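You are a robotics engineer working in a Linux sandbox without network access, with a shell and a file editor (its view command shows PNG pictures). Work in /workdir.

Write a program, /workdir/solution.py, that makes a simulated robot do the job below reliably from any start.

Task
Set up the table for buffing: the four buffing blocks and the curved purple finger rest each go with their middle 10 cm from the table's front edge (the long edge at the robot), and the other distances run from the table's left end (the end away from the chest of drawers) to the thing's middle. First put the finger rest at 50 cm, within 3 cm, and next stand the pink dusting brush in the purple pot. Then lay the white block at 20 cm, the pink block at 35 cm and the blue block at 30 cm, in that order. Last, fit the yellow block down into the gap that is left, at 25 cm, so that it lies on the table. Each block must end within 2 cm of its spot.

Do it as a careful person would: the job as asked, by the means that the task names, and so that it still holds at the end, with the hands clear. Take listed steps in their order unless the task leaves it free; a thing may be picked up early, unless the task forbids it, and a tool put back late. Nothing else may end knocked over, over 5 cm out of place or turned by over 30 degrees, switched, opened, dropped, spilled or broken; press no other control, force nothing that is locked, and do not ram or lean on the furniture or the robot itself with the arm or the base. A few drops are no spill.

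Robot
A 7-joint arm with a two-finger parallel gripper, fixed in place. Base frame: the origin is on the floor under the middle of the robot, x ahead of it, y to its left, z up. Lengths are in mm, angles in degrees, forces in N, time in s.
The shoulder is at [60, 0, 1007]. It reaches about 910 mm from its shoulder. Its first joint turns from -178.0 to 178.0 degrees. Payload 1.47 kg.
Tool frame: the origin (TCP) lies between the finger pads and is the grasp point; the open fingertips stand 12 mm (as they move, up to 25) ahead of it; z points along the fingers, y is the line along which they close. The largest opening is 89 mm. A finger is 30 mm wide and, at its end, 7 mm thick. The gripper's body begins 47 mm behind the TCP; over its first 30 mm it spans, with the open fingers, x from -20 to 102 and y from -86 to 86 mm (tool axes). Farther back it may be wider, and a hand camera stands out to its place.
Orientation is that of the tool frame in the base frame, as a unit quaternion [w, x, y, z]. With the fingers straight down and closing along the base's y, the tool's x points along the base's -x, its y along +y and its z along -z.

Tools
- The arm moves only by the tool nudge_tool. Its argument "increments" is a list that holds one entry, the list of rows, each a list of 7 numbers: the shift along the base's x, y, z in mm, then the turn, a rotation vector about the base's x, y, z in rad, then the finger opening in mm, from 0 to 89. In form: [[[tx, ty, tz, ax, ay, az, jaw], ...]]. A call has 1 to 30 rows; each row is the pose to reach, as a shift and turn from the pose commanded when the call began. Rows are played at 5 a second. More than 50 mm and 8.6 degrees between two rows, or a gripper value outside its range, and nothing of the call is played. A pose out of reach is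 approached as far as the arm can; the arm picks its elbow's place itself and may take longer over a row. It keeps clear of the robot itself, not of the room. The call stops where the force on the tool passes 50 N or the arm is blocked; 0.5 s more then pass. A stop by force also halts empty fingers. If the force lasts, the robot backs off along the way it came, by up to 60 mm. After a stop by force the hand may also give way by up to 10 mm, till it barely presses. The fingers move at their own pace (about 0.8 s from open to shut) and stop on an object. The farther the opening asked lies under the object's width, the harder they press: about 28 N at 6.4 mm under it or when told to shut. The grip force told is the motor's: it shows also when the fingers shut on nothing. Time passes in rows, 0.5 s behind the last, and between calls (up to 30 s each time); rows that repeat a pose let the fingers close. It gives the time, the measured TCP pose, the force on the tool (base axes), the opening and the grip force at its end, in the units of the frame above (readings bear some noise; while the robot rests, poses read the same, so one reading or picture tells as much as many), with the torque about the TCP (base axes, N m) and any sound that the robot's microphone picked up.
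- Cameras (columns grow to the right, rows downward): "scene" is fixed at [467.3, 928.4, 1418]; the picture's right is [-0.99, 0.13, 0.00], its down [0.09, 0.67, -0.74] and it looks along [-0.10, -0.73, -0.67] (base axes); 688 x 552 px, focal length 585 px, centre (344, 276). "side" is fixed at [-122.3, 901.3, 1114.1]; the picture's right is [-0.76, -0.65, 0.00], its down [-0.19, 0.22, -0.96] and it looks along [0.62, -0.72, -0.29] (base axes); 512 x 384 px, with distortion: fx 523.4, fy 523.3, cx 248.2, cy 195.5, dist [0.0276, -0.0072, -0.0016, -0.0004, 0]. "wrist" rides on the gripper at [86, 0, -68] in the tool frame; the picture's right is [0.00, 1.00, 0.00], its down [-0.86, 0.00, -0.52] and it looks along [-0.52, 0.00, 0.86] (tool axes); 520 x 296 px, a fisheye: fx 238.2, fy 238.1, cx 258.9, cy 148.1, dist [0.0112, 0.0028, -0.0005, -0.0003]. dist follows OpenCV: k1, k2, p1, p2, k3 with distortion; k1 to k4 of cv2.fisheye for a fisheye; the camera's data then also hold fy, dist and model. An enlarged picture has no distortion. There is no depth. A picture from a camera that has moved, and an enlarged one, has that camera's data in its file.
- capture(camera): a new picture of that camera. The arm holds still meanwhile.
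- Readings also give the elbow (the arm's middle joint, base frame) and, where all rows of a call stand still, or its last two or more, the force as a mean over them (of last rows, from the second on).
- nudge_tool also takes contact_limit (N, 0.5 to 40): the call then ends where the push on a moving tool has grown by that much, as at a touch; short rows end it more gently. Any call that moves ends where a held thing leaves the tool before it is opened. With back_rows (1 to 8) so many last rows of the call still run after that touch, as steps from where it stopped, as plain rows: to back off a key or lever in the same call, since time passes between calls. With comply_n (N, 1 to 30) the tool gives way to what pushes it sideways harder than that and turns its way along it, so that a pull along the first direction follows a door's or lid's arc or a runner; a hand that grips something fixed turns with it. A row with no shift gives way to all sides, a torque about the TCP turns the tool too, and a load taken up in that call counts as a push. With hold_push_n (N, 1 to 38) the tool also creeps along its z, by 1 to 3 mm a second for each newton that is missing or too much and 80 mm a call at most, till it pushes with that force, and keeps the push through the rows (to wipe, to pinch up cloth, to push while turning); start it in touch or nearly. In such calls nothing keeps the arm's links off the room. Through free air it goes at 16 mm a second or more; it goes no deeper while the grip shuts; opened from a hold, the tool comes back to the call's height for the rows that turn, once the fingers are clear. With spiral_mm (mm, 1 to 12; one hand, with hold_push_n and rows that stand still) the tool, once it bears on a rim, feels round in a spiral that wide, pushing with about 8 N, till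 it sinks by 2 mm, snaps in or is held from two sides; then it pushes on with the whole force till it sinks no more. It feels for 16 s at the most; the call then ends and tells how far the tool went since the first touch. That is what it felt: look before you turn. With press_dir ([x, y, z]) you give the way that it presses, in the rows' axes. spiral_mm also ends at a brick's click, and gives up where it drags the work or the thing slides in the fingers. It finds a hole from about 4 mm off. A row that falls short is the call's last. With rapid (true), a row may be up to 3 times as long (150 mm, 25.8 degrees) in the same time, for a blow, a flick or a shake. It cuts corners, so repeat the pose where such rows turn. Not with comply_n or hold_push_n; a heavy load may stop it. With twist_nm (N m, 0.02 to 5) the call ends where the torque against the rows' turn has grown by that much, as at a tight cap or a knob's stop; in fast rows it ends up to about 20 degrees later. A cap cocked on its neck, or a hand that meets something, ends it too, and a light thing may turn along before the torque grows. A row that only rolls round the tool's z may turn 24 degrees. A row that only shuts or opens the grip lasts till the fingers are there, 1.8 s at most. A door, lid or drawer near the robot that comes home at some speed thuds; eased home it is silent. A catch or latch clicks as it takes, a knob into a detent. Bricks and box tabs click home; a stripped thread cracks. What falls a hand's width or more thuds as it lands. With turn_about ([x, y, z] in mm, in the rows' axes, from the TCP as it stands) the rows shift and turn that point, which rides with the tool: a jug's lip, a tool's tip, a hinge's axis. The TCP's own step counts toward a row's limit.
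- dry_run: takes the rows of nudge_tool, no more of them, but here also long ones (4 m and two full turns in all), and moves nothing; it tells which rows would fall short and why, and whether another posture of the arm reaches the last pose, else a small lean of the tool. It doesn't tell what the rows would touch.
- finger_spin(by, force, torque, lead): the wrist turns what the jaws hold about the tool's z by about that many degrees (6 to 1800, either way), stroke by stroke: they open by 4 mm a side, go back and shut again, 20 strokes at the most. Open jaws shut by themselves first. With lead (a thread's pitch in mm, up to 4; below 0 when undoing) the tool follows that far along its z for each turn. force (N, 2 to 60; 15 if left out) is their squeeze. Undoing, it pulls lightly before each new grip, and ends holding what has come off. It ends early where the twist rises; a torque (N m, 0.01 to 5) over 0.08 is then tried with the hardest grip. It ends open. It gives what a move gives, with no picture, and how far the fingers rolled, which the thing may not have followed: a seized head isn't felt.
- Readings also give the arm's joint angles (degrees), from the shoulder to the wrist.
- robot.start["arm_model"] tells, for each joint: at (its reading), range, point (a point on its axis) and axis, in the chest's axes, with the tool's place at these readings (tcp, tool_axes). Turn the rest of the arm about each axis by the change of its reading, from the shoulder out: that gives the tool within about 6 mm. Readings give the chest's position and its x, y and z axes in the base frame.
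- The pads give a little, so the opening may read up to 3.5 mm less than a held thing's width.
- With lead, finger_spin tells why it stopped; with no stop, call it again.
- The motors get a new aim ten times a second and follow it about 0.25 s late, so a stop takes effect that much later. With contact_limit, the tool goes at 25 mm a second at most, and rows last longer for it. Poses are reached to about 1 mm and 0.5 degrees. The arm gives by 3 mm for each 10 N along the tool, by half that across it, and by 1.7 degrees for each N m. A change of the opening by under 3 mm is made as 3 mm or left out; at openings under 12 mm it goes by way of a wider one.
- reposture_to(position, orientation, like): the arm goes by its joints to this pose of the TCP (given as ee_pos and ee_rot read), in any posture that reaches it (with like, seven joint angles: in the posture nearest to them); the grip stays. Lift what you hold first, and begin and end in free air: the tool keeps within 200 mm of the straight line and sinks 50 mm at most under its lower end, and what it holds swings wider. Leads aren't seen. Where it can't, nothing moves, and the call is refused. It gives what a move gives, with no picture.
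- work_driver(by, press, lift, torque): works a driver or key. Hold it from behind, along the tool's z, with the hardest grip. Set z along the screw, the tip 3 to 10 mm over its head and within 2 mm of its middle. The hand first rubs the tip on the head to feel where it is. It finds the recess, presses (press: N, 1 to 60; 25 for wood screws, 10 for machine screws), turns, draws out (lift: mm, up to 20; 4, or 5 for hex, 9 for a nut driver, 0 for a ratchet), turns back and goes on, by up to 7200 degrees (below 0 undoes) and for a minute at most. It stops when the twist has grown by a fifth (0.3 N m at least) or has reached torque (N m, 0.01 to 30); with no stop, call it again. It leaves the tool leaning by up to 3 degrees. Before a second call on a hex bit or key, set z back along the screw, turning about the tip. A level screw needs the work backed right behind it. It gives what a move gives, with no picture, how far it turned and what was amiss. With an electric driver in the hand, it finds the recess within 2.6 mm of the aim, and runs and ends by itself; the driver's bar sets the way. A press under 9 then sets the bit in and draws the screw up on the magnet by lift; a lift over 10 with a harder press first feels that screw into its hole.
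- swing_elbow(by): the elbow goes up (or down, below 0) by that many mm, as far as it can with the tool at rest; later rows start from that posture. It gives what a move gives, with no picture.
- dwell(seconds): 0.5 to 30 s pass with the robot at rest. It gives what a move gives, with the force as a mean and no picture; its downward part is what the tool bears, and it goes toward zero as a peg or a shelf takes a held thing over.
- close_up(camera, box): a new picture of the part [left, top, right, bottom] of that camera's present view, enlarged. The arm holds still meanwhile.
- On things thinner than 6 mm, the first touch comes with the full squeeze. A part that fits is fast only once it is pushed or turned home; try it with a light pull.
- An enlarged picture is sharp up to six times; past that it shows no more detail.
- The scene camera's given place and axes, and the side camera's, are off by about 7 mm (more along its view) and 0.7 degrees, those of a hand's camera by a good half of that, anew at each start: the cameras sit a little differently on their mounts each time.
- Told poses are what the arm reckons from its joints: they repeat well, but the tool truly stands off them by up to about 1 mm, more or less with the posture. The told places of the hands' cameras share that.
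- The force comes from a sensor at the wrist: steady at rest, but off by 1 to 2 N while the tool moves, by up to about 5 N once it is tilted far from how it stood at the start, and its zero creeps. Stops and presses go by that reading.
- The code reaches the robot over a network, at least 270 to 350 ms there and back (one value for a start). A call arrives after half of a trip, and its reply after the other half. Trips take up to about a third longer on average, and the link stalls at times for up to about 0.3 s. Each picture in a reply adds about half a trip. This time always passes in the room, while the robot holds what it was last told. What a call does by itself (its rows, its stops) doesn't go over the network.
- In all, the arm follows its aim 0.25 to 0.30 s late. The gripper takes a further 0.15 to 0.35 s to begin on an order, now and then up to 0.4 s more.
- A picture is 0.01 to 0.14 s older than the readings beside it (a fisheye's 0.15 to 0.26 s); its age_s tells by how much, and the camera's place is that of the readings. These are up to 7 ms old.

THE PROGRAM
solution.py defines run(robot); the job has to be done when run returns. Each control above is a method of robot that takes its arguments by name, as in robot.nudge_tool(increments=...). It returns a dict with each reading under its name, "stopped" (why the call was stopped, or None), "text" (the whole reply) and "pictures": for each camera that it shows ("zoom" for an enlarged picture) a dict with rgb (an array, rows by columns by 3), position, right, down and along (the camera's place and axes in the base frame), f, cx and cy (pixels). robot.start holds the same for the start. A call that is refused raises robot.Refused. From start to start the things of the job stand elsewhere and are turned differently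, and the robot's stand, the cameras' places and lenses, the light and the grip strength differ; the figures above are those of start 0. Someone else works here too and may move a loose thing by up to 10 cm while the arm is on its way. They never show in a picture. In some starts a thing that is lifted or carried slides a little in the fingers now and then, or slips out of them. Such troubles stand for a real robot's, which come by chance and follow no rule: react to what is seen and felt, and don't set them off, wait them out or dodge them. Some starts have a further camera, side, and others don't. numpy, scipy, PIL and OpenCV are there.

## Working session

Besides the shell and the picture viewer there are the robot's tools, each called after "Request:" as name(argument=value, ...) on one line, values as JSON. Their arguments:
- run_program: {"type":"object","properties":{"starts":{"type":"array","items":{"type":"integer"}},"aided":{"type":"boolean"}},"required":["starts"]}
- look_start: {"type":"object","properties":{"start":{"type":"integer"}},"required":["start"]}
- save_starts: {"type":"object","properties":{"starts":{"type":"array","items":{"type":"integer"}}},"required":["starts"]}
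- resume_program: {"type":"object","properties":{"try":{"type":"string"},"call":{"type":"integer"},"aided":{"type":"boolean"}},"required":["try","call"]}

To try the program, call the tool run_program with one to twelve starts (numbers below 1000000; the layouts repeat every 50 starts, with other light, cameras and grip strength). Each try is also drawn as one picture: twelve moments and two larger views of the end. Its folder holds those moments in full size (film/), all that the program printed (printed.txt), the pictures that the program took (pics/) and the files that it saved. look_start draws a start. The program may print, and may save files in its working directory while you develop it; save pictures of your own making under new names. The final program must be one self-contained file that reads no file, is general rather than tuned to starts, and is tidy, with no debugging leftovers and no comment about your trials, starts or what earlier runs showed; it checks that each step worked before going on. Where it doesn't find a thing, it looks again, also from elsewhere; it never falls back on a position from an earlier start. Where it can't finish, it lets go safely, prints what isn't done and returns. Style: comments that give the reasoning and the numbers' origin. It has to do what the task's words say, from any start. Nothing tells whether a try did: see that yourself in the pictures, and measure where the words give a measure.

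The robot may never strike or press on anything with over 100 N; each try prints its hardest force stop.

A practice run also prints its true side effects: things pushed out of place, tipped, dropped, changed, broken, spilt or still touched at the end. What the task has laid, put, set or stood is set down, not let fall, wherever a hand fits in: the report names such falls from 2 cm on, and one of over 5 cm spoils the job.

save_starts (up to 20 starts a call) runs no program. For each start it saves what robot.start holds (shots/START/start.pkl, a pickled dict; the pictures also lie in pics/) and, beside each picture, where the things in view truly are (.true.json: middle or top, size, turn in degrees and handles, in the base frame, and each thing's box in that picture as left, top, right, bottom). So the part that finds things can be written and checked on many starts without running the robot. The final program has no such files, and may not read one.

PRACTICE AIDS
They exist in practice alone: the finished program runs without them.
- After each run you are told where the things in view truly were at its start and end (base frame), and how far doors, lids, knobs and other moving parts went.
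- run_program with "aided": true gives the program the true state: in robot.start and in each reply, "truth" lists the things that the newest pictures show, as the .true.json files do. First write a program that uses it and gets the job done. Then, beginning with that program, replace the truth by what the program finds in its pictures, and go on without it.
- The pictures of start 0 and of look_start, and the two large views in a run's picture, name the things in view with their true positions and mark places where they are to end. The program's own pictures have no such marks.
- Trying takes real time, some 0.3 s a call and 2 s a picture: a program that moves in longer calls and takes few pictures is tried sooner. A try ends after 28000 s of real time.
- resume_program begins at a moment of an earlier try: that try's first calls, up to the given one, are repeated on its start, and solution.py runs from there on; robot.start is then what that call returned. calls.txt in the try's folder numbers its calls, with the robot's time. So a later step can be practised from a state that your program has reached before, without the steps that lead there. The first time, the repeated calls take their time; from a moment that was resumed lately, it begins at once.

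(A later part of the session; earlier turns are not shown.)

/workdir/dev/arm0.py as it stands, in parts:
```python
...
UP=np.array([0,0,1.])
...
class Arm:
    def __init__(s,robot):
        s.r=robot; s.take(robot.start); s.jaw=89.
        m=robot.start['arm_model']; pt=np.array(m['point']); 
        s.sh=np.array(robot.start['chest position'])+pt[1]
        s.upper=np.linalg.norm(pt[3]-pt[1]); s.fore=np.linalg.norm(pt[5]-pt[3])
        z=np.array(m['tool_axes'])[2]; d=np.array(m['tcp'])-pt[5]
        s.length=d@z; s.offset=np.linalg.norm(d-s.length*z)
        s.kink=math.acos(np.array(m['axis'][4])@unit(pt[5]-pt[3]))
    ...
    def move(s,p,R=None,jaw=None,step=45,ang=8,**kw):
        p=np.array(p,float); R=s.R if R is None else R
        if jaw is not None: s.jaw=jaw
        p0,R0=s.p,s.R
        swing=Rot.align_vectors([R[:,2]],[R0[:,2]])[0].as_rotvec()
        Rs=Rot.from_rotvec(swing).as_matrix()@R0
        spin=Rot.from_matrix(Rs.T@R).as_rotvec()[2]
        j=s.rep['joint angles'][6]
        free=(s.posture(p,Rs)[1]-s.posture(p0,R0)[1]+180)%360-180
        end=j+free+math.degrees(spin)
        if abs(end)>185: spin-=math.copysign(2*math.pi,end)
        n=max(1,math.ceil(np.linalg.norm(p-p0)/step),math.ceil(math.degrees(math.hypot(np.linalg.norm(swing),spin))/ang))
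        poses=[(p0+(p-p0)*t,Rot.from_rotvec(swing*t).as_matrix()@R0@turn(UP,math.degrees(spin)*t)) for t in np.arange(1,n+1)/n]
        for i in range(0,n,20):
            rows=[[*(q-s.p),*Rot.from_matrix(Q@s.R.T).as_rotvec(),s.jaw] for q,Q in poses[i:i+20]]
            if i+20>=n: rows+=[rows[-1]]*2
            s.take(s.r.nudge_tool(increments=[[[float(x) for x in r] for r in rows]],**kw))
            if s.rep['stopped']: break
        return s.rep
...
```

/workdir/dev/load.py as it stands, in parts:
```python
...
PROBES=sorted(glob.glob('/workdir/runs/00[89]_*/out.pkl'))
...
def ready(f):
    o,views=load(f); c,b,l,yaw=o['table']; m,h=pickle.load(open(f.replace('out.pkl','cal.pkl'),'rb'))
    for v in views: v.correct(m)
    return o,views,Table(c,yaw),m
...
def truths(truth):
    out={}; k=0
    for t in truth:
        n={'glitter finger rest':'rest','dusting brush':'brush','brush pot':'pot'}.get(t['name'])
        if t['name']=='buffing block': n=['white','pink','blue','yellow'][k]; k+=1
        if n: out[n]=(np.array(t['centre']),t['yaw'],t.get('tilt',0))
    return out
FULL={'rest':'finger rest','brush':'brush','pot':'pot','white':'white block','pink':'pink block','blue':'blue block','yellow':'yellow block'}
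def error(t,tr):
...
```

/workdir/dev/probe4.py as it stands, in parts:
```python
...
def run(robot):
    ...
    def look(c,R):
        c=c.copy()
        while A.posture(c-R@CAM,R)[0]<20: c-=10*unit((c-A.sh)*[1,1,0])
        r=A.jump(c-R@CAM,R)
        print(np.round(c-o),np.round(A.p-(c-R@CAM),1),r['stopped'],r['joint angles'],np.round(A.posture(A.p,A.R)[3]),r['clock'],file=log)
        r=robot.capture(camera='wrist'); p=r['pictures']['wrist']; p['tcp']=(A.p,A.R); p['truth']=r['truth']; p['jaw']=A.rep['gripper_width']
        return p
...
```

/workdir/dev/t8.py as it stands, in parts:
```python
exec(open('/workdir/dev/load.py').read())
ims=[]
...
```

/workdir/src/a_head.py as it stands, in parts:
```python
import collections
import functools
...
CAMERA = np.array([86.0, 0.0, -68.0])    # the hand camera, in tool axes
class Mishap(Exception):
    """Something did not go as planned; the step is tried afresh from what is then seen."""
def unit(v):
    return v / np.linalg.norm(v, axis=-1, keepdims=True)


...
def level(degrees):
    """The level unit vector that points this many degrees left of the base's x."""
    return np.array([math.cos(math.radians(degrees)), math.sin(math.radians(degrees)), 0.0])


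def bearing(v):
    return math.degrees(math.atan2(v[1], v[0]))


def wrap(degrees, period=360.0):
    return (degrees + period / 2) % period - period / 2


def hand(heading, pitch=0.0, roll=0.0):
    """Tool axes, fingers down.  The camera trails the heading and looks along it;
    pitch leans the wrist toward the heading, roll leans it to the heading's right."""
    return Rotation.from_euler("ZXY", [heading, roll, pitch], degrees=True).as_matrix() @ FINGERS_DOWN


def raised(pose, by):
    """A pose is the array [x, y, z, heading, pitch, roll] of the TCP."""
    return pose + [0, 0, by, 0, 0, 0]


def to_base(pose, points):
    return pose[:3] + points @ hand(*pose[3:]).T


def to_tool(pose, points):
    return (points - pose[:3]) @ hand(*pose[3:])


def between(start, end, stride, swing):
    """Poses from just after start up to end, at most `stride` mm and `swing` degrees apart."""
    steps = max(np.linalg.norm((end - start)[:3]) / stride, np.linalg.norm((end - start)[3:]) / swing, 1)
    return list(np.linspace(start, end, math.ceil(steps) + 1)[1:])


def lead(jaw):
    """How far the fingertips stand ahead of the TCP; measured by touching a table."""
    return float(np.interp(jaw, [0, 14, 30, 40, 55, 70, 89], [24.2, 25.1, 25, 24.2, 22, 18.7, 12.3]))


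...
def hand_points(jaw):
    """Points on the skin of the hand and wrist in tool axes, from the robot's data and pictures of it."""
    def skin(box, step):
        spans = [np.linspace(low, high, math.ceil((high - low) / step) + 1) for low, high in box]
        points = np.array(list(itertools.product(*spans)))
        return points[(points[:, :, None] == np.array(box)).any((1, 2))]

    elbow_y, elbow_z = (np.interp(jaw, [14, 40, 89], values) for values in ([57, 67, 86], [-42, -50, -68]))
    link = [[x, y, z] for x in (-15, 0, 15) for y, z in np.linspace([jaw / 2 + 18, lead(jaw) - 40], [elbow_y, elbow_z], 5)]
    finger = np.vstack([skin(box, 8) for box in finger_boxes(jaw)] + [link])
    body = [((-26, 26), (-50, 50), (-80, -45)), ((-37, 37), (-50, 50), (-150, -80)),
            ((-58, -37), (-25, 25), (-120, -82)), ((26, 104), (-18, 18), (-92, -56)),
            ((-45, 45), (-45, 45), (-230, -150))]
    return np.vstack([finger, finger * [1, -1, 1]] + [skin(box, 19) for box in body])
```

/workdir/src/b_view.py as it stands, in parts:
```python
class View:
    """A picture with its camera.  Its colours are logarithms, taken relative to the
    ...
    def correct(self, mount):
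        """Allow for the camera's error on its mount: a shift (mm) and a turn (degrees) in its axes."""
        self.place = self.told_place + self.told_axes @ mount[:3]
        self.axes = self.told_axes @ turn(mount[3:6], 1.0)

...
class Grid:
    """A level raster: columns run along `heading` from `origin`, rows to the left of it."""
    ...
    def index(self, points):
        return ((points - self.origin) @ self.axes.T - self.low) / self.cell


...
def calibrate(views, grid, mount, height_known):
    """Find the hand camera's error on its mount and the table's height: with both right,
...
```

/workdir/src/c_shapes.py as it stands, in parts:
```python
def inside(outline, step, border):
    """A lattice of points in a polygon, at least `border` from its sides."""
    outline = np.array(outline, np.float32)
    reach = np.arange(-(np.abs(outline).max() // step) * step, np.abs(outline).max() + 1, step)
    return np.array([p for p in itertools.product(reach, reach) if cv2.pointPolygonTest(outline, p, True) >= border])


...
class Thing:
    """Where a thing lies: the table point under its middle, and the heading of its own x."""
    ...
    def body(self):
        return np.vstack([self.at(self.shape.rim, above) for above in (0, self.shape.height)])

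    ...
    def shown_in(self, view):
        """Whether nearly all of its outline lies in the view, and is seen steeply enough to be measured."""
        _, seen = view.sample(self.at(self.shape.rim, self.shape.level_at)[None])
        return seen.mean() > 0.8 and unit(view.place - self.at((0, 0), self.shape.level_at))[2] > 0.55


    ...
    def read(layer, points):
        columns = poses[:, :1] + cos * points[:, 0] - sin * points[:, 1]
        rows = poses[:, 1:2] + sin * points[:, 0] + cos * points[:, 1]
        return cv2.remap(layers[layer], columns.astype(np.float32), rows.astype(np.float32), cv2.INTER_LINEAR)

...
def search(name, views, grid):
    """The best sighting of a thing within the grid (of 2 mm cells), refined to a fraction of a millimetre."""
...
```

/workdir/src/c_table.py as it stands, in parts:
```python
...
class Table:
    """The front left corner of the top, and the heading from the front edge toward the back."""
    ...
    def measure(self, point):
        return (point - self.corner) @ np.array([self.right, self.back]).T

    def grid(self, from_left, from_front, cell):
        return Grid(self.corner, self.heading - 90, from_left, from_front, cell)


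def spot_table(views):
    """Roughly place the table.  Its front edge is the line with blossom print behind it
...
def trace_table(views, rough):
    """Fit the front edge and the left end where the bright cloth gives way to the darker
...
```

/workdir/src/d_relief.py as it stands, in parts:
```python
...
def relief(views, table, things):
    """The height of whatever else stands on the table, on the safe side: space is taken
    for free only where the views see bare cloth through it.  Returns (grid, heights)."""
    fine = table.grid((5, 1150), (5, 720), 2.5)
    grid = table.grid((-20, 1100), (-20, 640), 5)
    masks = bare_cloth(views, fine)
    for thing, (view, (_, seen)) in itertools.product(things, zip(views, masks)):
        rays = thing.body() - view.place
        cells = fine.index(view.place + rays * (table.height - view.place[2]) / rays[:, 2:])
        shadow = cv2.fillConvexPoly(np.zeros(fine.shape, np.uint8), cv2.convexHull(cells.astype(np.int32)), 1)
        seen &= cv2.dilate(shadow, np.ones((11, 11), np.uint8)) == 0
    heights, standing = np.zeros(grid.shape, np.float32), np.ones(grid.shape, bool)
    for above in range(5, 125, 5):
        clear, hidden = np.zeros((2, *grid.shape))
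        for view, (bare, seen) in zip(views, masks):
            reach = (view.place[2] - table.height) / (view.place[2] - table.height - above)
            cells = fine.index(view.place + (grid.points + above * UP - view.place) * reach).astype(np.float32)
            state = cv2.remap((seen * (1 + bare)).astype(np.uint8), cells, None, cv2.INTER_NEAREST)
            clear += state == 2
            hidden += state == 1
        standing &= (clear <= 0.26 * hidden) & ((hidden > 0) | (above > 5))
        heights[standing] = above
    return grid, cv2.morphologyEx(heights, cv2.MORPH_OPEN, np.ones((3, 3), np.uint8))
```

View /workdir/v/a.png

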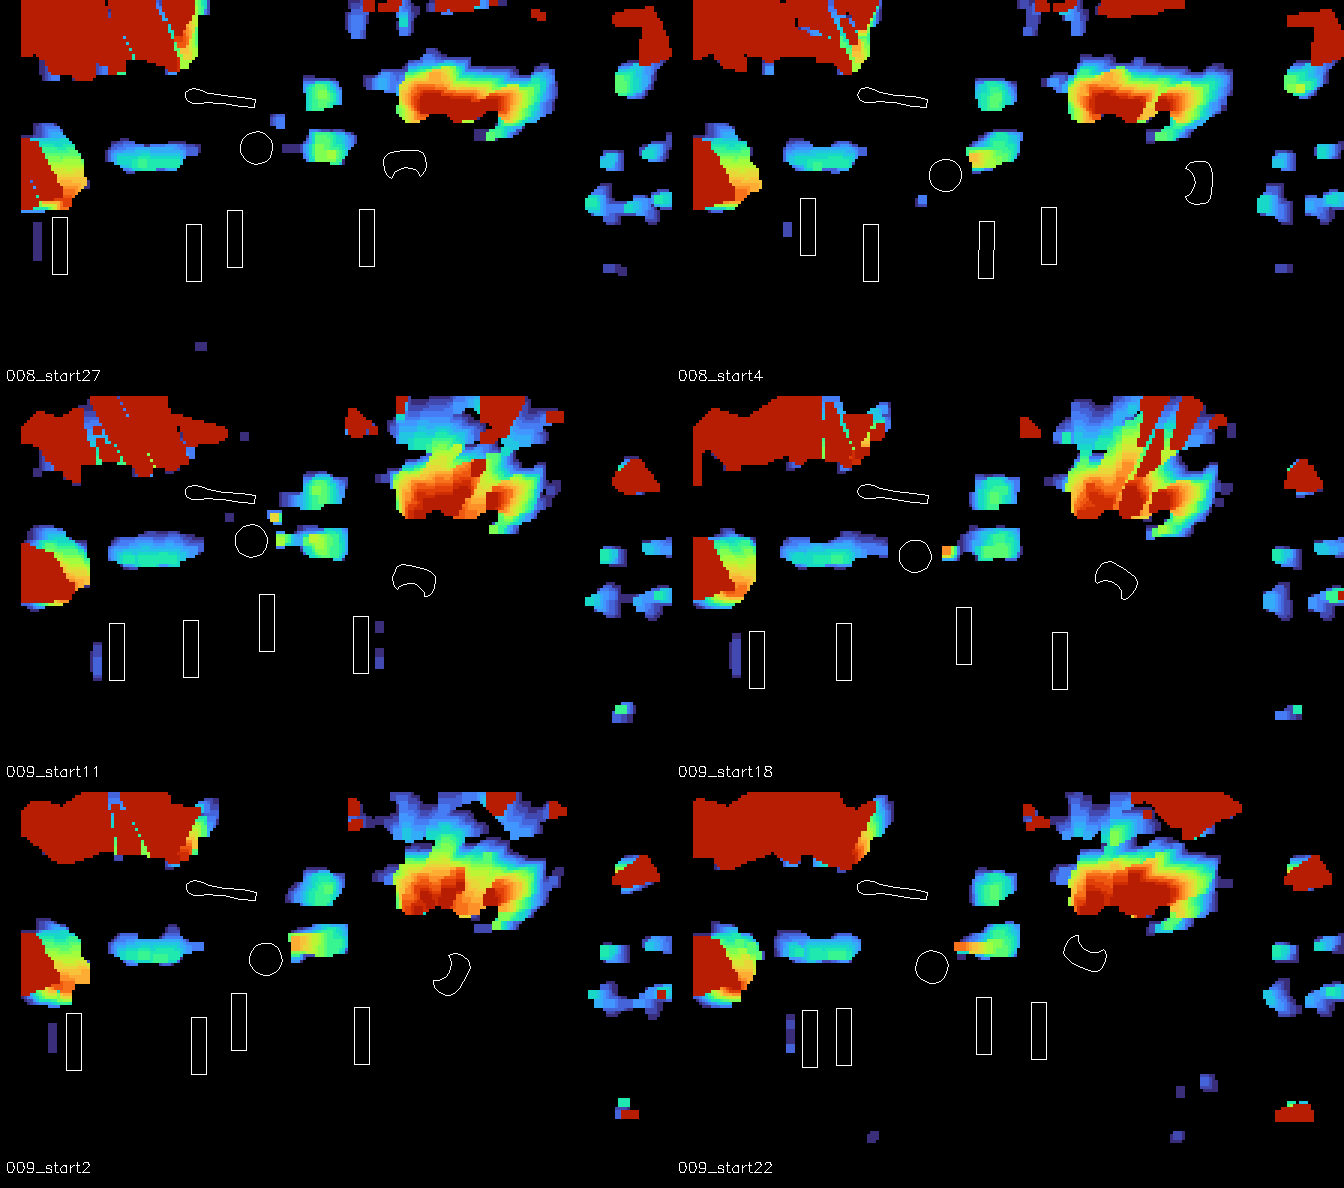

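```bash
cd /workdir
python3 - <<'E'
p='/workdir/src/d_relief.py'; s=open(p).read()
s=s.replace("    return grid, cv2.morphologyEx(heights, cv2.MORPH_OPEN, np.ones((3, 3), np.uint8))","    # Real things come out over 25 mm wide this way; what is narrower is a shadow.\n    return grid, cv2.morphologyEx(heights, cv2.MORPH_OPEN, np.ones((5, 5), np.uint8))")
s=s.rstrip()+'''


class Room:
    """What the hand has to keep clear of: the table, the things of the job and the rest of the relief."""

    def __init__(self, table, things, grid, heights):
        self.table, self.grid = table, grid
        self.things = {thing.name: thing for thing in things}
        self.levels = np.arange(10, 125, 10)
        footprints = [np.pad(heights > top - 10, 1) for top in self.levels]
        self.footprints = grid.cell * np.array([
            (ndimage.distance_transform_edt(~taken) - ndimage.distance_transform_edt(taken) + taken - 0.5)[1:-1, 1:-1]
            if taken.any() else np.full(grid.shape, 1e3) for taken in footprints])

    def others(self, name):
        return [thing for thing in self.things.values() if thing.name != name]

    def _columns(self, points, things):
        """The things, or else the relief, as upright columns: per column and point,
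        how far the point is beside it and how far above it."""
        above = points[:, 2] - self.table.height
        if things is None:
            cells = np.clip(np.rint(self.grid.index(points)).astype(int), 0, np.array(self.grid.shape[::-1]) - 1)
            return self.footprints[:, cells[:, 1], cells[:, 0]], above - self.levels[:, None]
        return (np.array([thing.beside(points) for thing in things]),
                np.array([above - thing.shape.height for thing in things]))

    def gap(self, points, things=None):
        """The least distance of the points from these things, or else from the relief; below 0 inside."""
        beside, over = self._columns(points, things)
        return np.where((beside > 0) & (over > 0), np.hypot(beside, over), np.maximum(beside, over)).min()

    def depth(self, points, things, margin):
        """How far the points have to rise to stand on top of all that lies within `margin` beside them."""
        points = points[points[:, 2] < max(self.table.height + 150, points[:, 2].min() + 1)]
        columns = [self._columns(points, group) for group in (things, None)]
        return max([self.table.height - points[:, 2].min()]
                   + [-over[beside < margin].min(initial=np.inf) for beside, over in columns])


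'''
open(p,'w').write(s)
E
cat > src/e_arm.py <<'E'
class Arm:
    """The arm's moves, in poses, and a model of what it can reach."""

    def __init__(self, robot):
        self.robot, self.jaw = robot, 89.0
        model = robot.start["arm_model"]
        joints, along = np.array(model["point"]), np.array(model["tool_axes"][2])
        self.shoulder = np.array(robot.start["chest position"]) + joints[1]
        self.upper, self.fore = np.linalg.norm(joints[[3, 5]] - joints[[1, 3]], axis=1)
        wrist = np.array(model["tcp"]) - joints[5]
        self.length = wrist @ along
        self.offset = np.linalg.norm(wrist - self.length * along)
        self.kink = math.acos(np.array(model["axis"][4]) @ unit(joints[5] - joints[3]))
        self._note(robot.start)

    def _note(self, reply):
        w, x, y, z = reply["ee_rot"]
        self.axes = Rotation.from_quat([x, y, z, w]).as_matrix()
        heading, roll, pitch = Rotation.from_matrix(self.axes @ FINGERS_DOWN).as_euler("ZXY", degrees=True)
        self.pose = self.unwound(np.array([*reply["ee_pos"], heading, pitch, roll]), reply["joint angles"][6])
        self.width = reply["gripper_width"]
        return reply["stopped"]

    def posture(self, pose):
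        """The reach to spare at a pose, and the joint angles there with the elbow up."""
        axes = hand(*pose[3:])
        along = axes[:, 2]
        flange = pose[:3] - self.length * along - self.shoulder
        forearm = unit(flange)
        for _ in range(3):    # the sixth joint sits beside the tool's axis, toward the forearm
            aside = unit(forearm - (forearm @ along) * along)
            wrist = flange - self.offset * aside
            span = np.linalg.norm(wrist)
            dip, rise = (math.acos(np.clip((span ** 2 + near ** 2 - far ** 2) / (2 * span * near), -1, 1))
                         for near, far in ((self.fore, self.upper), (self.upper, self.fore)))
            out = wrist / span
            forearm = out * math.cos(dip + self.kink) - unit(UP - out[2] * out) * math.sin(dip + self.kink)
        under = np.cross(level(bearing(out) + 90), forearm)
        joints = np.degrees([math.atan2(out[1], out[0]), math.acos(out[2]) - rise, 0, rise + dip,
                             math.atan2(np.cross(under, along) @ forearm, under @ along), math.acos(forearm @ along),
                             math.atan2(np.cross(aside, axes[:, 0]) @ along, aside @ axes[:, 0])])
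        # The elbow is cranked by 52 mm and 77 mm, which shifts the zeros of two joints.
        return self.upper + self.fore - span, joints + [0, -10.1, 0, 22.9, 0, 0, 0]

    def strain(self, pose):
        """A cost that grows toward the arm's limits: full stretch, a tight fold, a straight
        or overturned wrist and the last joint's stops.  Infinite beyond them."""
        spare, joints = self.posture(pose)
        slack = np.array([spare - 4, 140 - joints[3], 125 - abs(joints[4]), joints[5] - 15, 168 - abs(joints[6])])
        return np.inf if slack.min() < 0 else (np.maximum(25 - slack, 0) ** 2).sum() / 60

    def unwound(self, pose, last_joint=None):
        """The same pose, its heading so counted that going there never crosses the last joint's stop."""
        if last_joint is None:
            last_joint = self.posture(pose)[1][6]
        expected = bearing(pose[:3] - self.shoulder) + 180 - last_joint
        return np.array([*pose[:3], expected + wrap(pose[3] - expected), *pose[4:]])

    def jump(self, pose):
        """Go by the joints, which also puts the elbow back up.  Only for the empty hand, high in the air."""
        x, y, z, w = Rotation.from_matrix(hand(*pose[3:])).as_quat().tolist()
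        try:
            stopped = self._note(self.robot.reposture_to(position=pose[:3].tolist(), orientation=[w, x, y, z],
                                                         like=self.posture(pose)[1].tolist()))
        except self.robot.Refused as refusal:
            raise Mishap(f"the arm found no way: {refusal}") from refusal
        if stopped:
            raise Mishap(stopped)

    def _play(self, poses, **guards):
        rows = [[*(pose - self.pose)[:3], *Rotation.from_matrix(hand(*pose[3:]) @ self.axes.T).as_rotvec(), self.jaw]
                for pose in poses]
        return self._note(self.robot.nudge_tool(increments=[np.array(rows).tolist()], **guards))

    def glide(self, way, stride=32.0):
        """Go through these poses in straight lines, and let the arm settle at the last."""
        poses = [pose for start, end in zip([self.pose] + way, way) for pose in between(start, end, stride, 6.5)]
        poses += poses[-1:] * 2
        for first in range(0, len(poses), 26):
            stopped = self._play(poses[first:first + 26])
            if stopped:
                raise Mishap(stopped)
        if np.linalg.norm((self.pose - way[-1])[:3]) > 8:
            raise Mishap("the arm fell short of its aim")

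    def feel(self, pose, stride=3.0):
        """Creep toward a pose and return whether something was touched on the way.
        3 N is just above what the force sensor is off by in motion."""
        stride = max(stride, np.linalg.norm((pose - self.pose)[:3]) / 28)
        return bool(self._play(between(self.pose, pose, stride, 2.0) + [pose], contact_limit=3.0))

    def set_jaw(self, opening):
        self.jaw = float(np.clip(opening, 0, 89))
        self._play([self.pose] * 3)


E
cat > src/f_plan.py <<'E'
# A way to take a thing: a Hold, the hand's lean, and its turn off square, which the closing jaws undo.
Grip = collections.namedtuple("Grip", "hold pitch roll skew")
# A grip with its poses and jaw opening; `then` is what the caller's next step made of it.
Plan = collections.namedtuple("Plan", "cost grip pose opening then")
# A place for a thing, and how much less it is liked than the best.
Spot = collections.namedtuple("Spot", "place heading cost")

PAD = np.array(list(itertools.product(np.linspace(-15, 15, 7), [0], np.linspace(-37, 0, 10))))
ROOMY = 10.0    # mm of clearance that covers the errors of sight and of the arm with a good reserve


def cramped(gap, wanted=ROOMY):
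    return (max(wanted - gap, 0) / 2) ** 2


def grip_pose(thing, grip, opening):
    """The pose with the fingertips just above the table and the pads' touching part centred on the hold."""
    angles = [thing.heading + grip.hold.turn + grip.skew, grip.pitch, grip.roll]
    axes = hand(*angles)
    tips = [(x, side * (jaw / 2 + 7), lead(jaw)) for x in (-15, 15) for side in (-1, 1) for jaw in (opening, grip.hold.width)]
    # A thin thing needs the pads down to the table; a block leaves room to spare.
    height = (1.5 if grip.hold.width < 20 else 3.5) - (np.array(tips) @ axes[2]).min()
    pad = (PAD + lead(grip.hold.width) * UP) @ axes.T
    touching = pad[pad[:, 2] + height < max(min(thing.shape.height, grip.hold.width), pad[:, 2].min() + height + 1)]
    return np.array([*thing.at((grip.hold.along, 0), height) - touching.mean(0) * [1, 1, 0], *angles])


def squared(grip):
    return grip._replace(roll=0, skew=0)


def cargo(thing, grip):
    """The held thing's body in tool axes."""
    return to_tool(grip_pose(thing, squared(grip), grip.hold.width), thing.body())


def any_grips(shape):
    """All grips with their costs.  Leaning toward the robot is what brings far things within reach."""
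    return [(hold.cost + abs(pitch) / 10 + abs(roll) / 1.2 + abs(skew) / 2, Grip(hold, pitch, roll, skew))
            for hold in shape.holds for pitch in (0, 12, 24, 35, 45, 53, -12, -24)
            for roll in (0, -6, 6, -12, 12) for skew in (0, -10, 10, -20, 20)]


class Planner:
    def __init__(self, arm, room):
        self.arm, self.room = arm, room

    def crowding(self, points, name):
        """The cost of coming close to anything but the named thing.  The relief errs on the safe side."""
        return cramped(self.room.gap(points, self.room.others(name))) + cramped(self.room.gap(points), 6) / 2

    def strain(self, pose):
        """The hand comes down to a pose from straight above, so it has to reach both."""
        low = self.arm.strain(pose)
        return low if low == np.inf else max(low, self.arm.strain(raised(pose, 60)))

    def grasp(self, thing, grips, then):
        """The cheapest of the grips, or None.  then(grip, budget) gives (cost, result) for what follows."""
        best = Plan(400, None, None, None, None)
        for cost, grip in sorted(grips):
            if cost >= best.cost:
                break
            options = []
            for margin in (13, 10, 7.5, 5.5):
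                opening = min(grip.hold.width + 2 * margin + 0.3 * abs(grip.roll) + 0.8 * abs(grip.skew), 89)
                pose = grip_pose(thing, grip, opening)
                if not options and cost + (strain := self.strain(pose)) >= best.cost:
                    break
                points = to_base(pose, hand_points(round(opening)))
                squeeze = cramped(self.room.gap(points, [thing]), 12) / 3 + self.crowding(points, thing.name)
                options.append((cost + strain + squeeze, opening, pose))
            total, opening, pose = min(options, key=lambda option: option[0], default=(np.inf, None, None))
            if total < best.cost:
                more, result = then(grip, best.cost - total)
                if total + more < best.cost:
                    best = Plan(total + more, grip, self.arm.unwound(pose), opening, result)
        return best if best.grip else None

    def put(self, name, grip, spots, budget=400):
        """The cheapest of the spots for a thing so held: (cost, (the thing there, the hand's pose))."""
        best = budget, None
        opening = round(min(grip.hold.width + 10, 89))
        for spot in sorted(spots, key=lambda spot: spot.cost):
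            if spot.cost >= best[0]:
                break
            there = Thing(name, spot.place, spot.heading)
            pose = grip_pose(there, squared(grip), grip.hold.width)
            cost = spot.cost + self.strain(pose)
            if cost < best[0]:
                # A spot is no good where the thing itself would land on another.
                cost += np.inf if self.room.gap(there.body(), self.room.others(name)) < 2 else \
                    self.crowding(np.vstack([to_base(pose, hand_points(opening)), there.body()]), name)
            if cost < best[0]:
                best = cost, (there, self.arm.unwound(pose))
        return best if best[1] else (np.inf, None)

    def route(self, start, end, points, things, detours=()):
        """Poses from above start to above end that lift these tool points over all in between,
        and no higher than needed: what slips out then has the least way to fall."""
        best = np.inf, None
        for detour in [None, *detours]:
            corners = [start, end]
            if detour is not None:
                first, second = (np.linalg.norm((detour - pose[:3])[:2]) for pose in corners)
                corners.insert(1, start + (end - start) * first / (first + second))
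                corners[1][:2] = detour[:2]
            way = [start] + [pose for a, b in zip(corners, corners[1:]) for pose in between(a, b, 18, 6)]
            if 0.3 * len(way) >= best[0]:
                continue
            depths = [self.room.depth(to_base(pose, points), things, 12) for pose in way]
            lifts = np.maximum(ndimage.maximum_filter1d(depths, 5) + 15, 0)
            cost = 0.3 * len(way) + lifts.max() / 4 + lifts.sum() / 150
            way = [raised(pose, lift) for pose, lift in zip(way, lifts)]
            if cost < best[0] and all(self.arm.strain(pose) < np.inf for pose in way[1:]):
                best = cost, way
        if best[1] is None:
            raise Mishap("no clear way was found")
        return best[1]


E
```

```text
(no output)
```

```bash
cd /workdir
cat > src/g_job.py <<'E'
FROM_FRONT = 100.0
FROM_LEFT = {"finger rest": 500.0, "white block": 200.0, "pink block": 350.0, "blue block": 300.0, "yellow block": 250.0}
ORDER = ["finger rest", "brush", "white block", "pink block", "blue block", "yellow block"]
ATTEMPTS = 7

# Where the hand camera surveys the table from: mm from the left end, from the front edge and above
# the top, then the hand's heading against the table's and its pitch.  The first three see the edges.
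STATIONS = [(500, 30, 330, -25, 0), (250, 0, 330, 10, 0), (120, 120, 310, -130, 25), (170, 360, 320, -160, 25),
            (400, 400, 330, -180, 22), (620, 400, 320, -180, 22), (850, 400, 330, -170, 22),
            (720, 170, 320, -75, 5), (400, 210, 350, -180, 20)]
ALOFT = 210.0    # the TCP's height for travel: the tallest things are 120, a jump may sag 50, the fingers lead by 25
HOVER = 45.0     # the last look is taken this far above a grasp, with the fingertips clear of a block

# The hand leans over the tuft and takes the ferrule, so that it is above the brush once that stands on its handle.
STANDING_GRIPS = [(abs(pitch - 50) / 3, Grip(Hold(15, 0, 15, 0), pitch, 0, 0)) for pitch in (50, 42)]
BRUSH_SLOPE = 3.3    # degrees: lying, it rests on the handle's end and on the thicker tuft


class Job:
    def __init__(self, robot):
        self.robot, self.arm = robot, Arm(robot)
        self.mount = np.zeros(6)
        self.table = self.room = self.planner = None
        self.snags = collections.Counter()    # grips that went wrong are less liked the next time
        self.grip_in_use = None

    # Seeing

    def picture(self):
        view = View(self.robot.capture(camera="wrist")["pictures"]["wrist"], (self.arm.pose[:3], self.arm.axes), self.arm.width)
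        view.correct(self.mount)
        return view

    def view_from(self, station):
        *place, heading, pitch = station
        angles = [self.table.heading + heading, pitch, 0]
        self.arm.jump(self.within_reach(np.array([*self.table.at(*place) - hand(*angles) @ CAMERA, *angles])))
        return self.picture()

    def find_table(self):
        """Place the table roughly from afar, then trace its edges from close by.  Returns those views."""
        start = self.robot.start["pictures"]
        far = [View(start["scene"]), View(start["wrist"], (self.arm.pose[:3], self.arm.axes), self.arm.width)]
        for azimuth in (0, -60, 60, -120, 120, None):
            self.table = spot_table(far)
            if self.table:
                views = [self.view_from(station) for station in STATIONS[:3]]
                self.table = trace_table(views, self.table)
                if self.table:
                    return views
                far += views
            if azimuth is not None:
                self.arm.jump(np.array([*(self.arm.shoulder + 380 * level(azimuth) + 60 * UP), azimuth + 40, 0, 0]))
                far.append(self.picture())
        raise Mishap("the table was not found")

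    def feel_height(self, seen):
        """Sight gives the table's height within about 6 mm, a fingertip within 1 mm.
        A touch far off the height seen was on a thing, and is tried beside it."""
        for from_left in (500, 600, 400, 700):
            self.table.corner[2] = seen
            pose = np.array([*self.table.at(from_left, 80, lead(30)), self.table.heading + 180, 0, 0])
            self.arm.jump(raised(pose, ALOFT))
            self.arm.set_jaw(30)
            pose = self.arm.unwound(pose)
            self.arm.glide([raised(pose, 40)])
            touched = self.arm.feel(raised(pose, -16))
            felt = self.arm.pose[2] - lead(30)
            self.arm.glide([raised(pose, ALOFT)])
            if touched and abs(felt - seen) < 14:
                return felt
        raise Mishap("the table's top was not felt where it was seen")

    def survey(self):
        views = self.find_table()
        views += [self.view_from(station) for station in STATIONS[3:]]
        self.mount, seen = calibrate(views, self.table.grid((0, 1000), (0, 560), 2), self.mount, False)
        self.table = Table([*self.table.corner[:2], self.feel_height(seen)], self.table.heading)
        self.mount, _ = calibrate(views, self.table.grid((0, 1000), (0, 560), 2), self.mount, True)
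        self.table = trace_table(views[:3], self.table)
        if self.table is None:
            raise Mishap("the table's edges were not found again")
        things = []
        for name in SHAPES:
            thing = search(name, views, self.work_area())
            # A thing that was moved meanwhile blurs in the joint view, but shows in single ones.
            singles = (search(name, [view], self.work_area()) for view in views[::-1])
            things.append(next((found for found in itertools.chain([thing], singles) if found.sure), None) or self.hunt(name))
        self.room = Room(self.table, things, *relief(views, self.table, things))
        self.planner = Planner(self.arm, self.room)

    def work_area(self):
        return self.table.grid((-40, 1100), (-40, 640), 2)

    def hunt(self, name, near=None):
        """Look for a thing from one station after another, nearest first."""
        stations = STATIONS if near is None else sorted(STATIONS, key=lambda s: np.linalg.norm(self.table.at(*s[:2]) - near))
        views = []
        for station in stations:
            views.append(self.view_from(station))
            thing = search(name, views[-1:], self.work_area())
            if thing.sure and thing.shown_in(views[-1]):
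                return thing
        thing = search(name, views, self.work_area())
        if not thing.sure:
            raise Mishap(f"the {name} was not found")
        return thing

    def look(self, wanted=None):
        """Bring all things in view up to date, for someone may have moved them (by 10 cm at most).
        Returns whether the wanted one was seen."""
        view, seen = self.picture(), False
        for name, known in list(self.room.things.items()):
            if name == wanted or known.shown_in(view):
                reach = 110 + known.shape.radius
                thing = search(name, [view], Grid(known.place, known.heading, (-reach, reach), (-reach, reach), 2))
                if thing.sure and thing.shown_in(view):
                    heading = known.heading + wrap(thing.heading - known.heading, thing.shape.period)
                    self.room.things[name] = Thing(name, thing.place, heading, thing.score)
                    seen |= name == wanted
        return seen

    def sight(self, name):
        """Where a thing is now, seen from here or else from higher up or elsewhere."""
        if not self.look(name):
            self.rise()
            if not self.look(name):
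                self.room.things[name] = self.hunt(name, self.room.things[name].place)
        return self.room.things[name]

    # Moving

    def within_reach(self, pose):
        """A pose high in the air, drawn toward the robot until it is reached with ease.  The wrist
        also stays over the table's front part, as a lamp may overhang the back."""
        inward = np.r_[unit((self.arm.shoulder - pose[:3])[:2]), 0, 0, 0, 0]
        while self.arm.posture(pose)[0] < 20 or self.table.measure(to_base(pose, -self.arm.length * UP))[1] > 420:
            pose = pose + 10 * inward
        return self.arm.unwound(pose)

    def aloft(self, pose):
        return self.within_reach(raised(pose, max(self.table.height + ALOFT - pose[2], 0)))

    def steer(self, pose):
        """Take the empty hand to a pose nearby, over whatever is in the way."""
        points = hand_points(round(self.arm.jaw))
        self.arm.glide(self.planner.route(self.arm.pose, pose, points, list(self.room.things.values())) + [pose])

    def rise(self):
        if self.arm.pose[2] < self.table.height + ALOFT - 10:
            self.steer(self.aloft(self.arm.pose))

    def travel(self, pose):
        """Take the empty hand high above a pose."""
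        self.rise()
        self.arm.jump(self.aloft(pose))

    def carry(self, pose, load):
        """Take the held thing, given as tool points, to above a pose, as low as the way allows."""
        points = np.vstack([hand_points(round(self.arm.width)), load])
        detours = [self.table.at(from_left, from_front) for from_left in range(100, 900, 60) for from_front in range(110, 420, 60)]
        self.arm.glide(self.planner.route(self.arm.pose, pose, points, list(self.room.things.values()), detours))
        self.check_hold()

    def check_hold(self):
        if self.arm.width < 6:
            raise Mishap("the fingers are empty")

    def pick(self, name, grips, then):
        """Take a thing and return the plan for it.  Each look from nearer corrects the plan."""
        def plan_for(choice):
            plan = self.planner.grasp(self.room.things[name], [(cost + self.snags[name, grip], grip) for cost, grip in choice], then)
            if plan is None:
                raise Mishap(f"no grip on the {name} was found")
            return plan

        self.travel(plan_for(grips).pose)
        self.sight(name)
        plan = plan_for(grips)
        self.grip_in_use = name, plan.grip
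        if np.abs(plan.pose - self.arm.pose)[[0, 1, 3]].max() > 60:
            self.travel(plan.pose)
        self.arm.jaw = plan.opening
        self.steer(raised(plan.pose, HOVER))
        before = self.room.things[name]
        if not self.look(name) or np.linalg.norm(self.room.things[name].place - before.place) > 15:
            self.grip_in_use = None
            raise Mishap(f"the {name} is no longer where it was seen")
        plan = plan_for([(0, plan.grip)])
        self.arm.jaw = plan.opening
        self.arm.glide([raised(plan.pose, HOVER - 8)])
        if self.arm.feel(plan.pose, 4):
            if self.arm.pose[2] > plan.pose[2] + 4:
                raise Mishap(f"the fingers met something on the way down to the {name}")
            self.arm.glide([raised(self.arm.pose, 1.5)])
        self.arm.set_jaw(0)
        if not -9 < self.arm.width - plan.grip.hold.width < 6:
            self.arm.set_jaw(plan.opening)
            raise Mishap(f"the fingers did not close on the {name}")
        return plan

    def shift(self, name, spots):
        """Move a thing to the best of these spots; should all be taken meanwhile, park it."""
        plan = self.pick(name, any_grips(SHAPES[name]), lambda grip, budget: self.planner.put(name, grip, spots, budget))
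        there, pose = plan.then
        with self.holding(name, plan.grip) as load:
            self.carry(pose, load)
            self.look()
            if self.room.gap(there.body(), self.room.others(name)) < 2:
                _, free = self.planner.put(name, plan.grip, spots + self.parking(there.place, 30))
                if free is None:
                    raise Mishap(f"no free place for the {name} was found")
                self.carry(free[1], load)
            self.set_down()
        self.arm.glide([raised(self.arm.pose, HOVER + 10)])

    @contextlib.contextmanager
    def holding(self, name, grip):
        """While a thing is held it is no obstacle; afterwards it is expected under the hand."""
        thing = self.room.things.pop(name)
        try:
            yield cargo(thing, grip)
        finally:
            heading = self.arm.pose[3] - grip.hold.turn
            middle = grip_pose(Thing(name, np.zeros(3), heading), squared(grip), grip.hold.width)
            self.room.things[name] = Thing(name, [*(self.arm.pose - middle)[:2], self.table.height], heading)

    def set_down(self):
        """Lower what is held until it bears on something, and open just enough to free it."""
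        lowest = to_base(self.arm.pose, hand_points(round(self.arm.width)))[:, 2].min() - self.table.height
        self.arm.feel(raised(self.arm.pose, -lowest - 4))
        self.check_hold()
        self.arm.set_jaw(self.arm.width + 12)

    def parking(self, near, cost=0.0):
        """Spots in the front part of the table, off the row that the things are to end in."""
        places = [self.table.at(from_left, from_front) for from_left in range(150, 900, 40) for from_front in range(100, 320, 40)
                  if from_front > 210 or from_left > 600]
        return [Spot(place, self.table.heading + heading, cost + np.linalg.norm(place - near) / 30)
                for place in places for heading in range(0, 360, 90)]

    # The steps

    def goal(self, name):
        return self.table.at(FROM_LEFT[name], FROM_FRONT)

    def goal_spots(self, name):
        """Blocks lie side by side, end on to the edge, as only so do they fit 5 cm apart."""
        if name == "finger rest":
            headings = [(self.room.things[name].heading + turned, abs(turned) / 45) for turned in range(-180, 180, 20)]
        else:
            headings = [(self.table.heading, 0), (self.table.heading + 180, 0)]
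        return [Spot(self.goal(name) + aside * self.table.right + back * self.table.back, heading, cost + (aside ** 2 + back ** 2) / 4)
                for aside in (0, -3, 3) for back in (0, -4, 4, -8) for heading, cost in headings]

    def in_place(self, name):
        """Within about half the allowance; the other half is left for the errors of sight."""
        thing = self.room.things[name]
        aside, back = np.abs(self.table.measure(thing.place) - [FROM_LEFT[name], FROM_FRONT])
        if name == "finger rest":
            return math.hypot(aside, back) < 16
        return aside < 7 and back < 11 and abs(wrap(thing.heading - self.table.heading, 180)) < 7

    def lay(self, name):
        spots = self.goal_spots(name)
        bodies = [Thing(name, spot.place, spot.heading).body() for spot in spots]
        for other in self.room.others(name):
            if other.shape.holds and max(self.room.gap(body, [other]) for body in bodies) < 2:
                self.shift(other.name, self.parking(other.place))
                self.sight(other.name)
        self.shift(name, spots)
        self.sight(name)
        return self.in_place(name)

    def upright(self, grip, budget=400):
        """The best pose that holds the brush upright in the pot, the fingertips dipping into its mouth."""
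        brush, pot = Thing("brush", np.zeros(3), 0.0), self.room.things["pot"]
        tip = to_tool(grip_pose(brush, grip, grip.hold.width), brush.at((-57, 0), 6.5))
        best = np.inf, None
        for heading in range(0, 360, 10):
            pose = np.array([0, 0, 0, heading, grip.pitch + BRUSH_SLOPE - 90, 0])
            fingertip = to_base(pose, hand_points(15))[:, 2].min()
            pose[:3] = pot.place + 8 * level(heading) - to_base(pose, tip) * [1, 1, 0] + (POT_HEIGHT - 9 - fingertip) * UP
            cost = self.planner.strain(pose)
            if cost < min(best[0], budget):
                points = to_base(pose, hand_points(30))
                others = [thing for thing in self.room.others("pot") if thing.name != "brush"]
                cost += cramped(self.room.gap(points, others), 20) + cramped(self.room.gap(points), 12) / 2
                best = min(best, (cost, self.arm.unwound(pose)), key=lambda option: option[0])
        return best

    def stand_brush(self):
        def standing_plan(brush):
            plan = self.planner.grasp(brush, STANDING_GRIPS, lambda grip, budget: (0, None))
            return plan.cost if plan else np.inf

        if standing_plan(self.room.things["brush"]) > 25:
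            # Far out, the hand can only lean toward the robot; so the brush is first laid down within easy reach.
            pot = self.room.things["pot"].place
            places = [self.table.at(from_left, from_front) for from_left in range(200, 800, 60) for from_front in (90, 130)]
            brushes = [Thing("brush", place, self.table.heading + heading) for place in places for heading in range(0, 360, 30)]
            self.shift("brush", [Spot(brush.place, brush.heading, standing_plan(brush) + np.linalg.norm(brush.place - pot) / 40)
                                 for brush in brushes])
            self.sight("brush")
        plan = self.pick("brush", STANDING_GRIPS, self.upright)
        with self.holding("brush", plan.grip) as load:
            pose = plan.then
            for _ in range(4):
                self.carry(pose, load)
                seen = self.look("pot")
                before, (_, pose) = pose, self.upright(plan.grip)
                if seen and np.abs(pose - before).max() < 12:
                    break
            else:
                raise Mishap("the pot was not found")
            self.arm.glide([raised(pose, self.arm.pose[2] - pose[2])])
            self.picture()
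            self.arm.feel(pose)
            self.picture()
            self.check_hold()
            self.arm.set_jaw(30)
            self.picture()
            self.arm.glide([self.arm.pose + [*(-50 * self.arm.axes[:, 2]), 0, 0, 0]], 10)
        del self.room.things["brush"]
        self.picture()
        self.travel(np.array([*self.room.things["pot"].place, self.table.heading + 180, 10, 0]))
        self.picture()
        return True

    def recover(self):
        """After a mishap: put down what is still held, and take the hand up."""
        if self.grip_in_use:
            self.snags[self.grip_in_use] += 4
        if self.arm.jaw == 0 and self.arm.width >= 6:
            self.set_down()
        self.rise()

    def do(self, name):
        for _ in range(ATTEMPTS):
            self.grip_in_use = None
            try:
                if self.stand_brush() if name == "brush" else self.lay(name):
                    return True
            except Mishap as mishap:
                print(f"{name}: {mishap}")
                self.recover()
        return False


def run(robot):
    job = Job(robot)
    job.survey()
    for name in ORDER:
        if not job.do(name):
            print("Not done:", name)
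            break
    job.rise()
E
sed -i 's/^import collections$/import collections\nimport contextlib/' src/a_head.py
cat > dev/devtail.py <<'E'


# ---- dev only
import pickle, time, traceback
class _Rec:
    def __init__(s, robot):
        s._r = robot; s.start = robot.start; s.Refused = robot.Refused; s.log = []; s.truth = robot.start.get('truth'); s.clock=0
    def __getattr__(s, name):
        def call(**kw):
            try: rep = getattr(s._r, name)(**kw)
            except s._r.Refused as e:
                s.log.append((name, kw, ('refused', str(e)))); raise
            s.log.append((name, kw, rep)); s.clock = rep.get('clock', s.clock)
            if rep.get('truth'): s.truth = rep['truth']
            if 'ee_pos' in rep:
                print(len(s.log), name, {k: v for k, v in kw.items() if k == 'contact_limit'}, 'rows', len(kw['increments'][0]) if 'increments' in kw else '', rep['clock'], rep['ee_pos'], 'w', rep['gripper_width'], 'F', rep['ft_force'], 'j', [round(j) for j in rep['joint angles']], 'elb', round(rep['elbow'][2]), (rep['stopped'] or '')[:150], file=_LOG, flush=True)
            return rep
        return call
def _truths(truth):
    out = []
    for t in truth or []:
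        n = {'glitter finger rest': 'finger rest', 'dusting brush': 'brush', 'brush pot': 'pot', 'buffing block': 'block'}.get(t['name'])
        if n: out.append((n, np.array(t['centre']), t['yaw'] + (56 if n == 'finger rest' else 0), t.get('tilt', 0)))
    return out
def _trace(cls, name, show):
    inner = getattr(cls, name)
    def outer(self, *a, **k):
        t0 = time.process_time(); r = inner(self, *a, **k)
        text = show(self, a, r)
        if text: print('   ', name, text, '(%.1fs)' % (time.process_time() - t0), file=_LOG, flush=True)
        return r
    setattr(cls, name, outer)
def _show_things(job, a, r):
    out = [str(a), str(r)]
    for n, t in job.room.things.items():
        if getattr(t, '_shown', 0) or not t.score: continue
        t._shown = 1
        s = '%s uv%s h%.0f s%.2f' % (n, np.round(job.table.measure(t.place)).astype(int), wrap(t.heading - job.table.heading), t.score)
        tr = [x for x in _truths(job.robot.truth) if n.endswith(x[0])]
        if tr:
            x = min(tr, key=lambda x: np.linalg.norm((x[1] - t.place)[:2]))
            s += ' err%s %.1f' % (np.round((t.place - x[1])[:2], 1), wrap(t.heading - x[2], t.shape.period))
        out.append(s)
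    return '\n          '.join(out)
_trace(Job, 'look', _show_things)
_trace(Job, 'survey', lambda j, a, r: 'table %s %.2f mount %s ' % (np.round(j.table.corner, 1), j.table.heading, np.round(j.mount, 2)) + _show_things(j, a, r))
_trace(Job, 'pick', lambda j, a, r: '%s cost %.1f %s open %.0f pose %s width %.1f' % (a[0], r.cost, r.grip, r.opening, np.round(r.pose), j.arm.width))
_trace(Job, 'hunt', lambda j, a, r: '%s %s %.2f' % (a[0], np.round(j.table.measure(r.place)), r.score))
_trace(Job, 'recover', lambda j, a, r: 'RECOVERED')
_trace(Planner, 'route', lambda p, a, r: 'len %d top %.0f lift %.0f' % (len(r), max(q[2] for q in r) - p.room.table.height, max(q[2] for q in r) - max(a[0][2], a[1][2])) if len(a) > 4 else '')
_run = run
def run(robot):
    global _LOG
    _LOG = open('log.txt', 'w'); rec = _Rec(robot)
    try: _run(rec)
    except Exception: traceback.print_exc(file=_LOG); print(traceback.format_exc()[-600:])
    finally:
        pickle.dump((rec.start, rec.log), open('rec.pkl', 'wb')); _LOG.close(); print('clock', rec.clock, 'cpu %.0f' % time.process_time())
E
cat > build.sh <<'E'
#!/bin/sh
cd /workdir; cat src/*.py > solution.py
[ "$1" = dev ] && cat dev/devtail.py >> solution.py
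python3 -c "import ast;ast.parse(open('/workdir/solution.py').read())"; wc -l solution.py
E
chmod +x build.sh; ./build.sh dev
cat > dev/t9.py <<'E'
exec(open('/workdir/dev/load.py').read())
class R: pass
for f in PROBES:
    o,views,T,m=ready(f); t0=time.time()
    cache=f.replace('out.pkl','room.pkl')
    if not os.path.exists(cache):
        things=[search(n,views,T.grid((0,1000),(0,600),2)) for n in SHAPES]
        pickle.dump(([(t.name,t.place,t.heading,t.score) for t in things],relief(views,T,things)[1]),open(cache,'wb'))
    th,H=pickle.load(open(cache,'rb')); things=[Thing(*t) for t in th]
    r=R(); r.start=o['start']; J=Job(r); J.table=T; J.room=Room(T,things,T.grid((-20,1100),(-20,640),5),H); J.planner=P=Planner(J.arm,J.room)
    print(f)
    for name in ORDER:
        t0=time.time(); th=J.room.things[name]
        if name=='brush':
            def sp(b):
                plan=P.grasp(b,STANDING_GRIPS,lambda g,b:(0,None)); return plan.cost if plan else np.inf
            pot=J.room.things['pot'].place
            places=[T.at(u,v) for u in range(200,800,60) for v in (90,130)]
            bs=[Thing('brush',p,T.heading+h) for p in places for h in range(0,360,30)]
            spots=[Spot(b.place,b.heading,sp(b)+np.linalg.norm(b.place-pot)/40) for b in bs]
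        else: spots=J.goal_spots(name)
        plan=P.grasp(th,any_grips(th.shape),lambda g,b:P.put(name,g,spots,b))
        if plan is None: print('  ',name,'NONE'); continue
        t1=time.time()
        there,pose=plan.then; g=plan.grip
        pts=to_base(plan.pose,hand_points(round(plan.opening)))
        load=cargo(th,g); del J.room.things[name]
        detours=[T.at(u,v) for u in range(100,900,60) for v in range(110,420,60)]
        try: way=P.route(plan.pose,pose,np.vstack([hand_points(round(g.hold.width)),load]),list(J.room.things.values()),detours)
        except Mishap: way=[plan.pose-1000]
        print('   %-12s c%5.1f al%4d tn%4d p%3d r%3d s%3d op%3.0f gap%5.1f clut%5.1f spare%4.0f ->%s h%4.0f lift%4.0f n%3d  %.1fs %.1fs'%(name,plan.cost,g.hold.along,g.hold.turn,g.pitch,g.roll,g.skew,plan.opening,J.room.gap(pts,J.room.others(name)),J.room.gap(pts),J.arm.posture(plan.pose)[0],np.round(T.measure(there.place)),wrap(there.heading-T.heading),max(w[2] for w in way)-plan.pose[2],len(way),t1-t0,time.time()-t1))
        J.room.things[name]=there
        if name=='brush':
            plan=P.grasp(there,STANDING_GRIPS,J.upright); del J.room.things[name]
            if plan is None: print('   stand NONE'); continue
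            try: way=P.route(plan.pose,plan.then,np.vstack([hand_points(15),cargo(there,plan.grip)]),list(J.room.things.values()),detours)
            except Mishap: way=[plan.pose-1000]
            print('   stand c%.1f'%plan.cost,np.round(plan.pose),np.round(J.arm.posture(plan.pose)[1][4:]),np.round(plan.then),np.round(J.arm.posture(plan.then)[1][4:]),len(way),np.round(way[-1][2]))
E
time python3 dev/t9.py
```

```text
1232 solution.py
/workdir/runs/008_start27/out.pkl
   finger rest  c  6.2 al   6 tn  90 p 24 r  0 s  0 op 59 gap 45.1 clut 11.6 spare 119 ->[500. 100.] h   5 lift  15 n 34  0.2s 0.5s
   brush        c 42.4 al   0 tn 180 p 24 r  0 s-20 op 57 gap  1.8 clut 24.7 spare  12 ->[380. 130.] h 150 lift  95 n 20  1.4s 0.7s
   stand c1.2 [ 481. -301.  789.   60.   50.    0.] [-55.  65. 139.] [ 434. -582.  860.    0.  -37.    0.] [47. 48. 86.] 20 946.0
   white block  c 16.8 al   0 tn 180 p 53 r  0 s 20 op 67 gap112.3 clut 33.6 spare  21 ->[200. 100.] h   0 lift  15 n 11  0.2s 0.1s
   pink block   c  1.2 al   0 tn 180 p-12 r  0 s  0 op 51 gap107.4 clut 30.2 spare 197 ->[350. 100.] h   0 lift  15 n 17  0.0s 0.4s
   blue block   c  2.3 al   0 tn   0 p  0 r  0 s  0 op 51 gap 16.5 clut108.0 spare 122 ->[297. 100.] h   0 lift  40 n 10  0.0s 0.4s
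   yellow block c 10.6 al   0 tn   0 p  0 r  0 s  0 op 51 gap 54.6 clut108.5 spare  89 ->[250. 100.] h   0 lift  40 n  9  1.5s 0.4sTraceback (most recent call last):
  File "/workdir/dev/t9.py", line 4, in <module>
    o,views,T,m=ready(f); t0=time.time()
                ~~~~~^^^
  File "<string>", line 19, in ready
TypeError: 'numpy.ndarray' object is not callable

real	0m13.324s
user	0m13.407s
sys	0m0.647s
```

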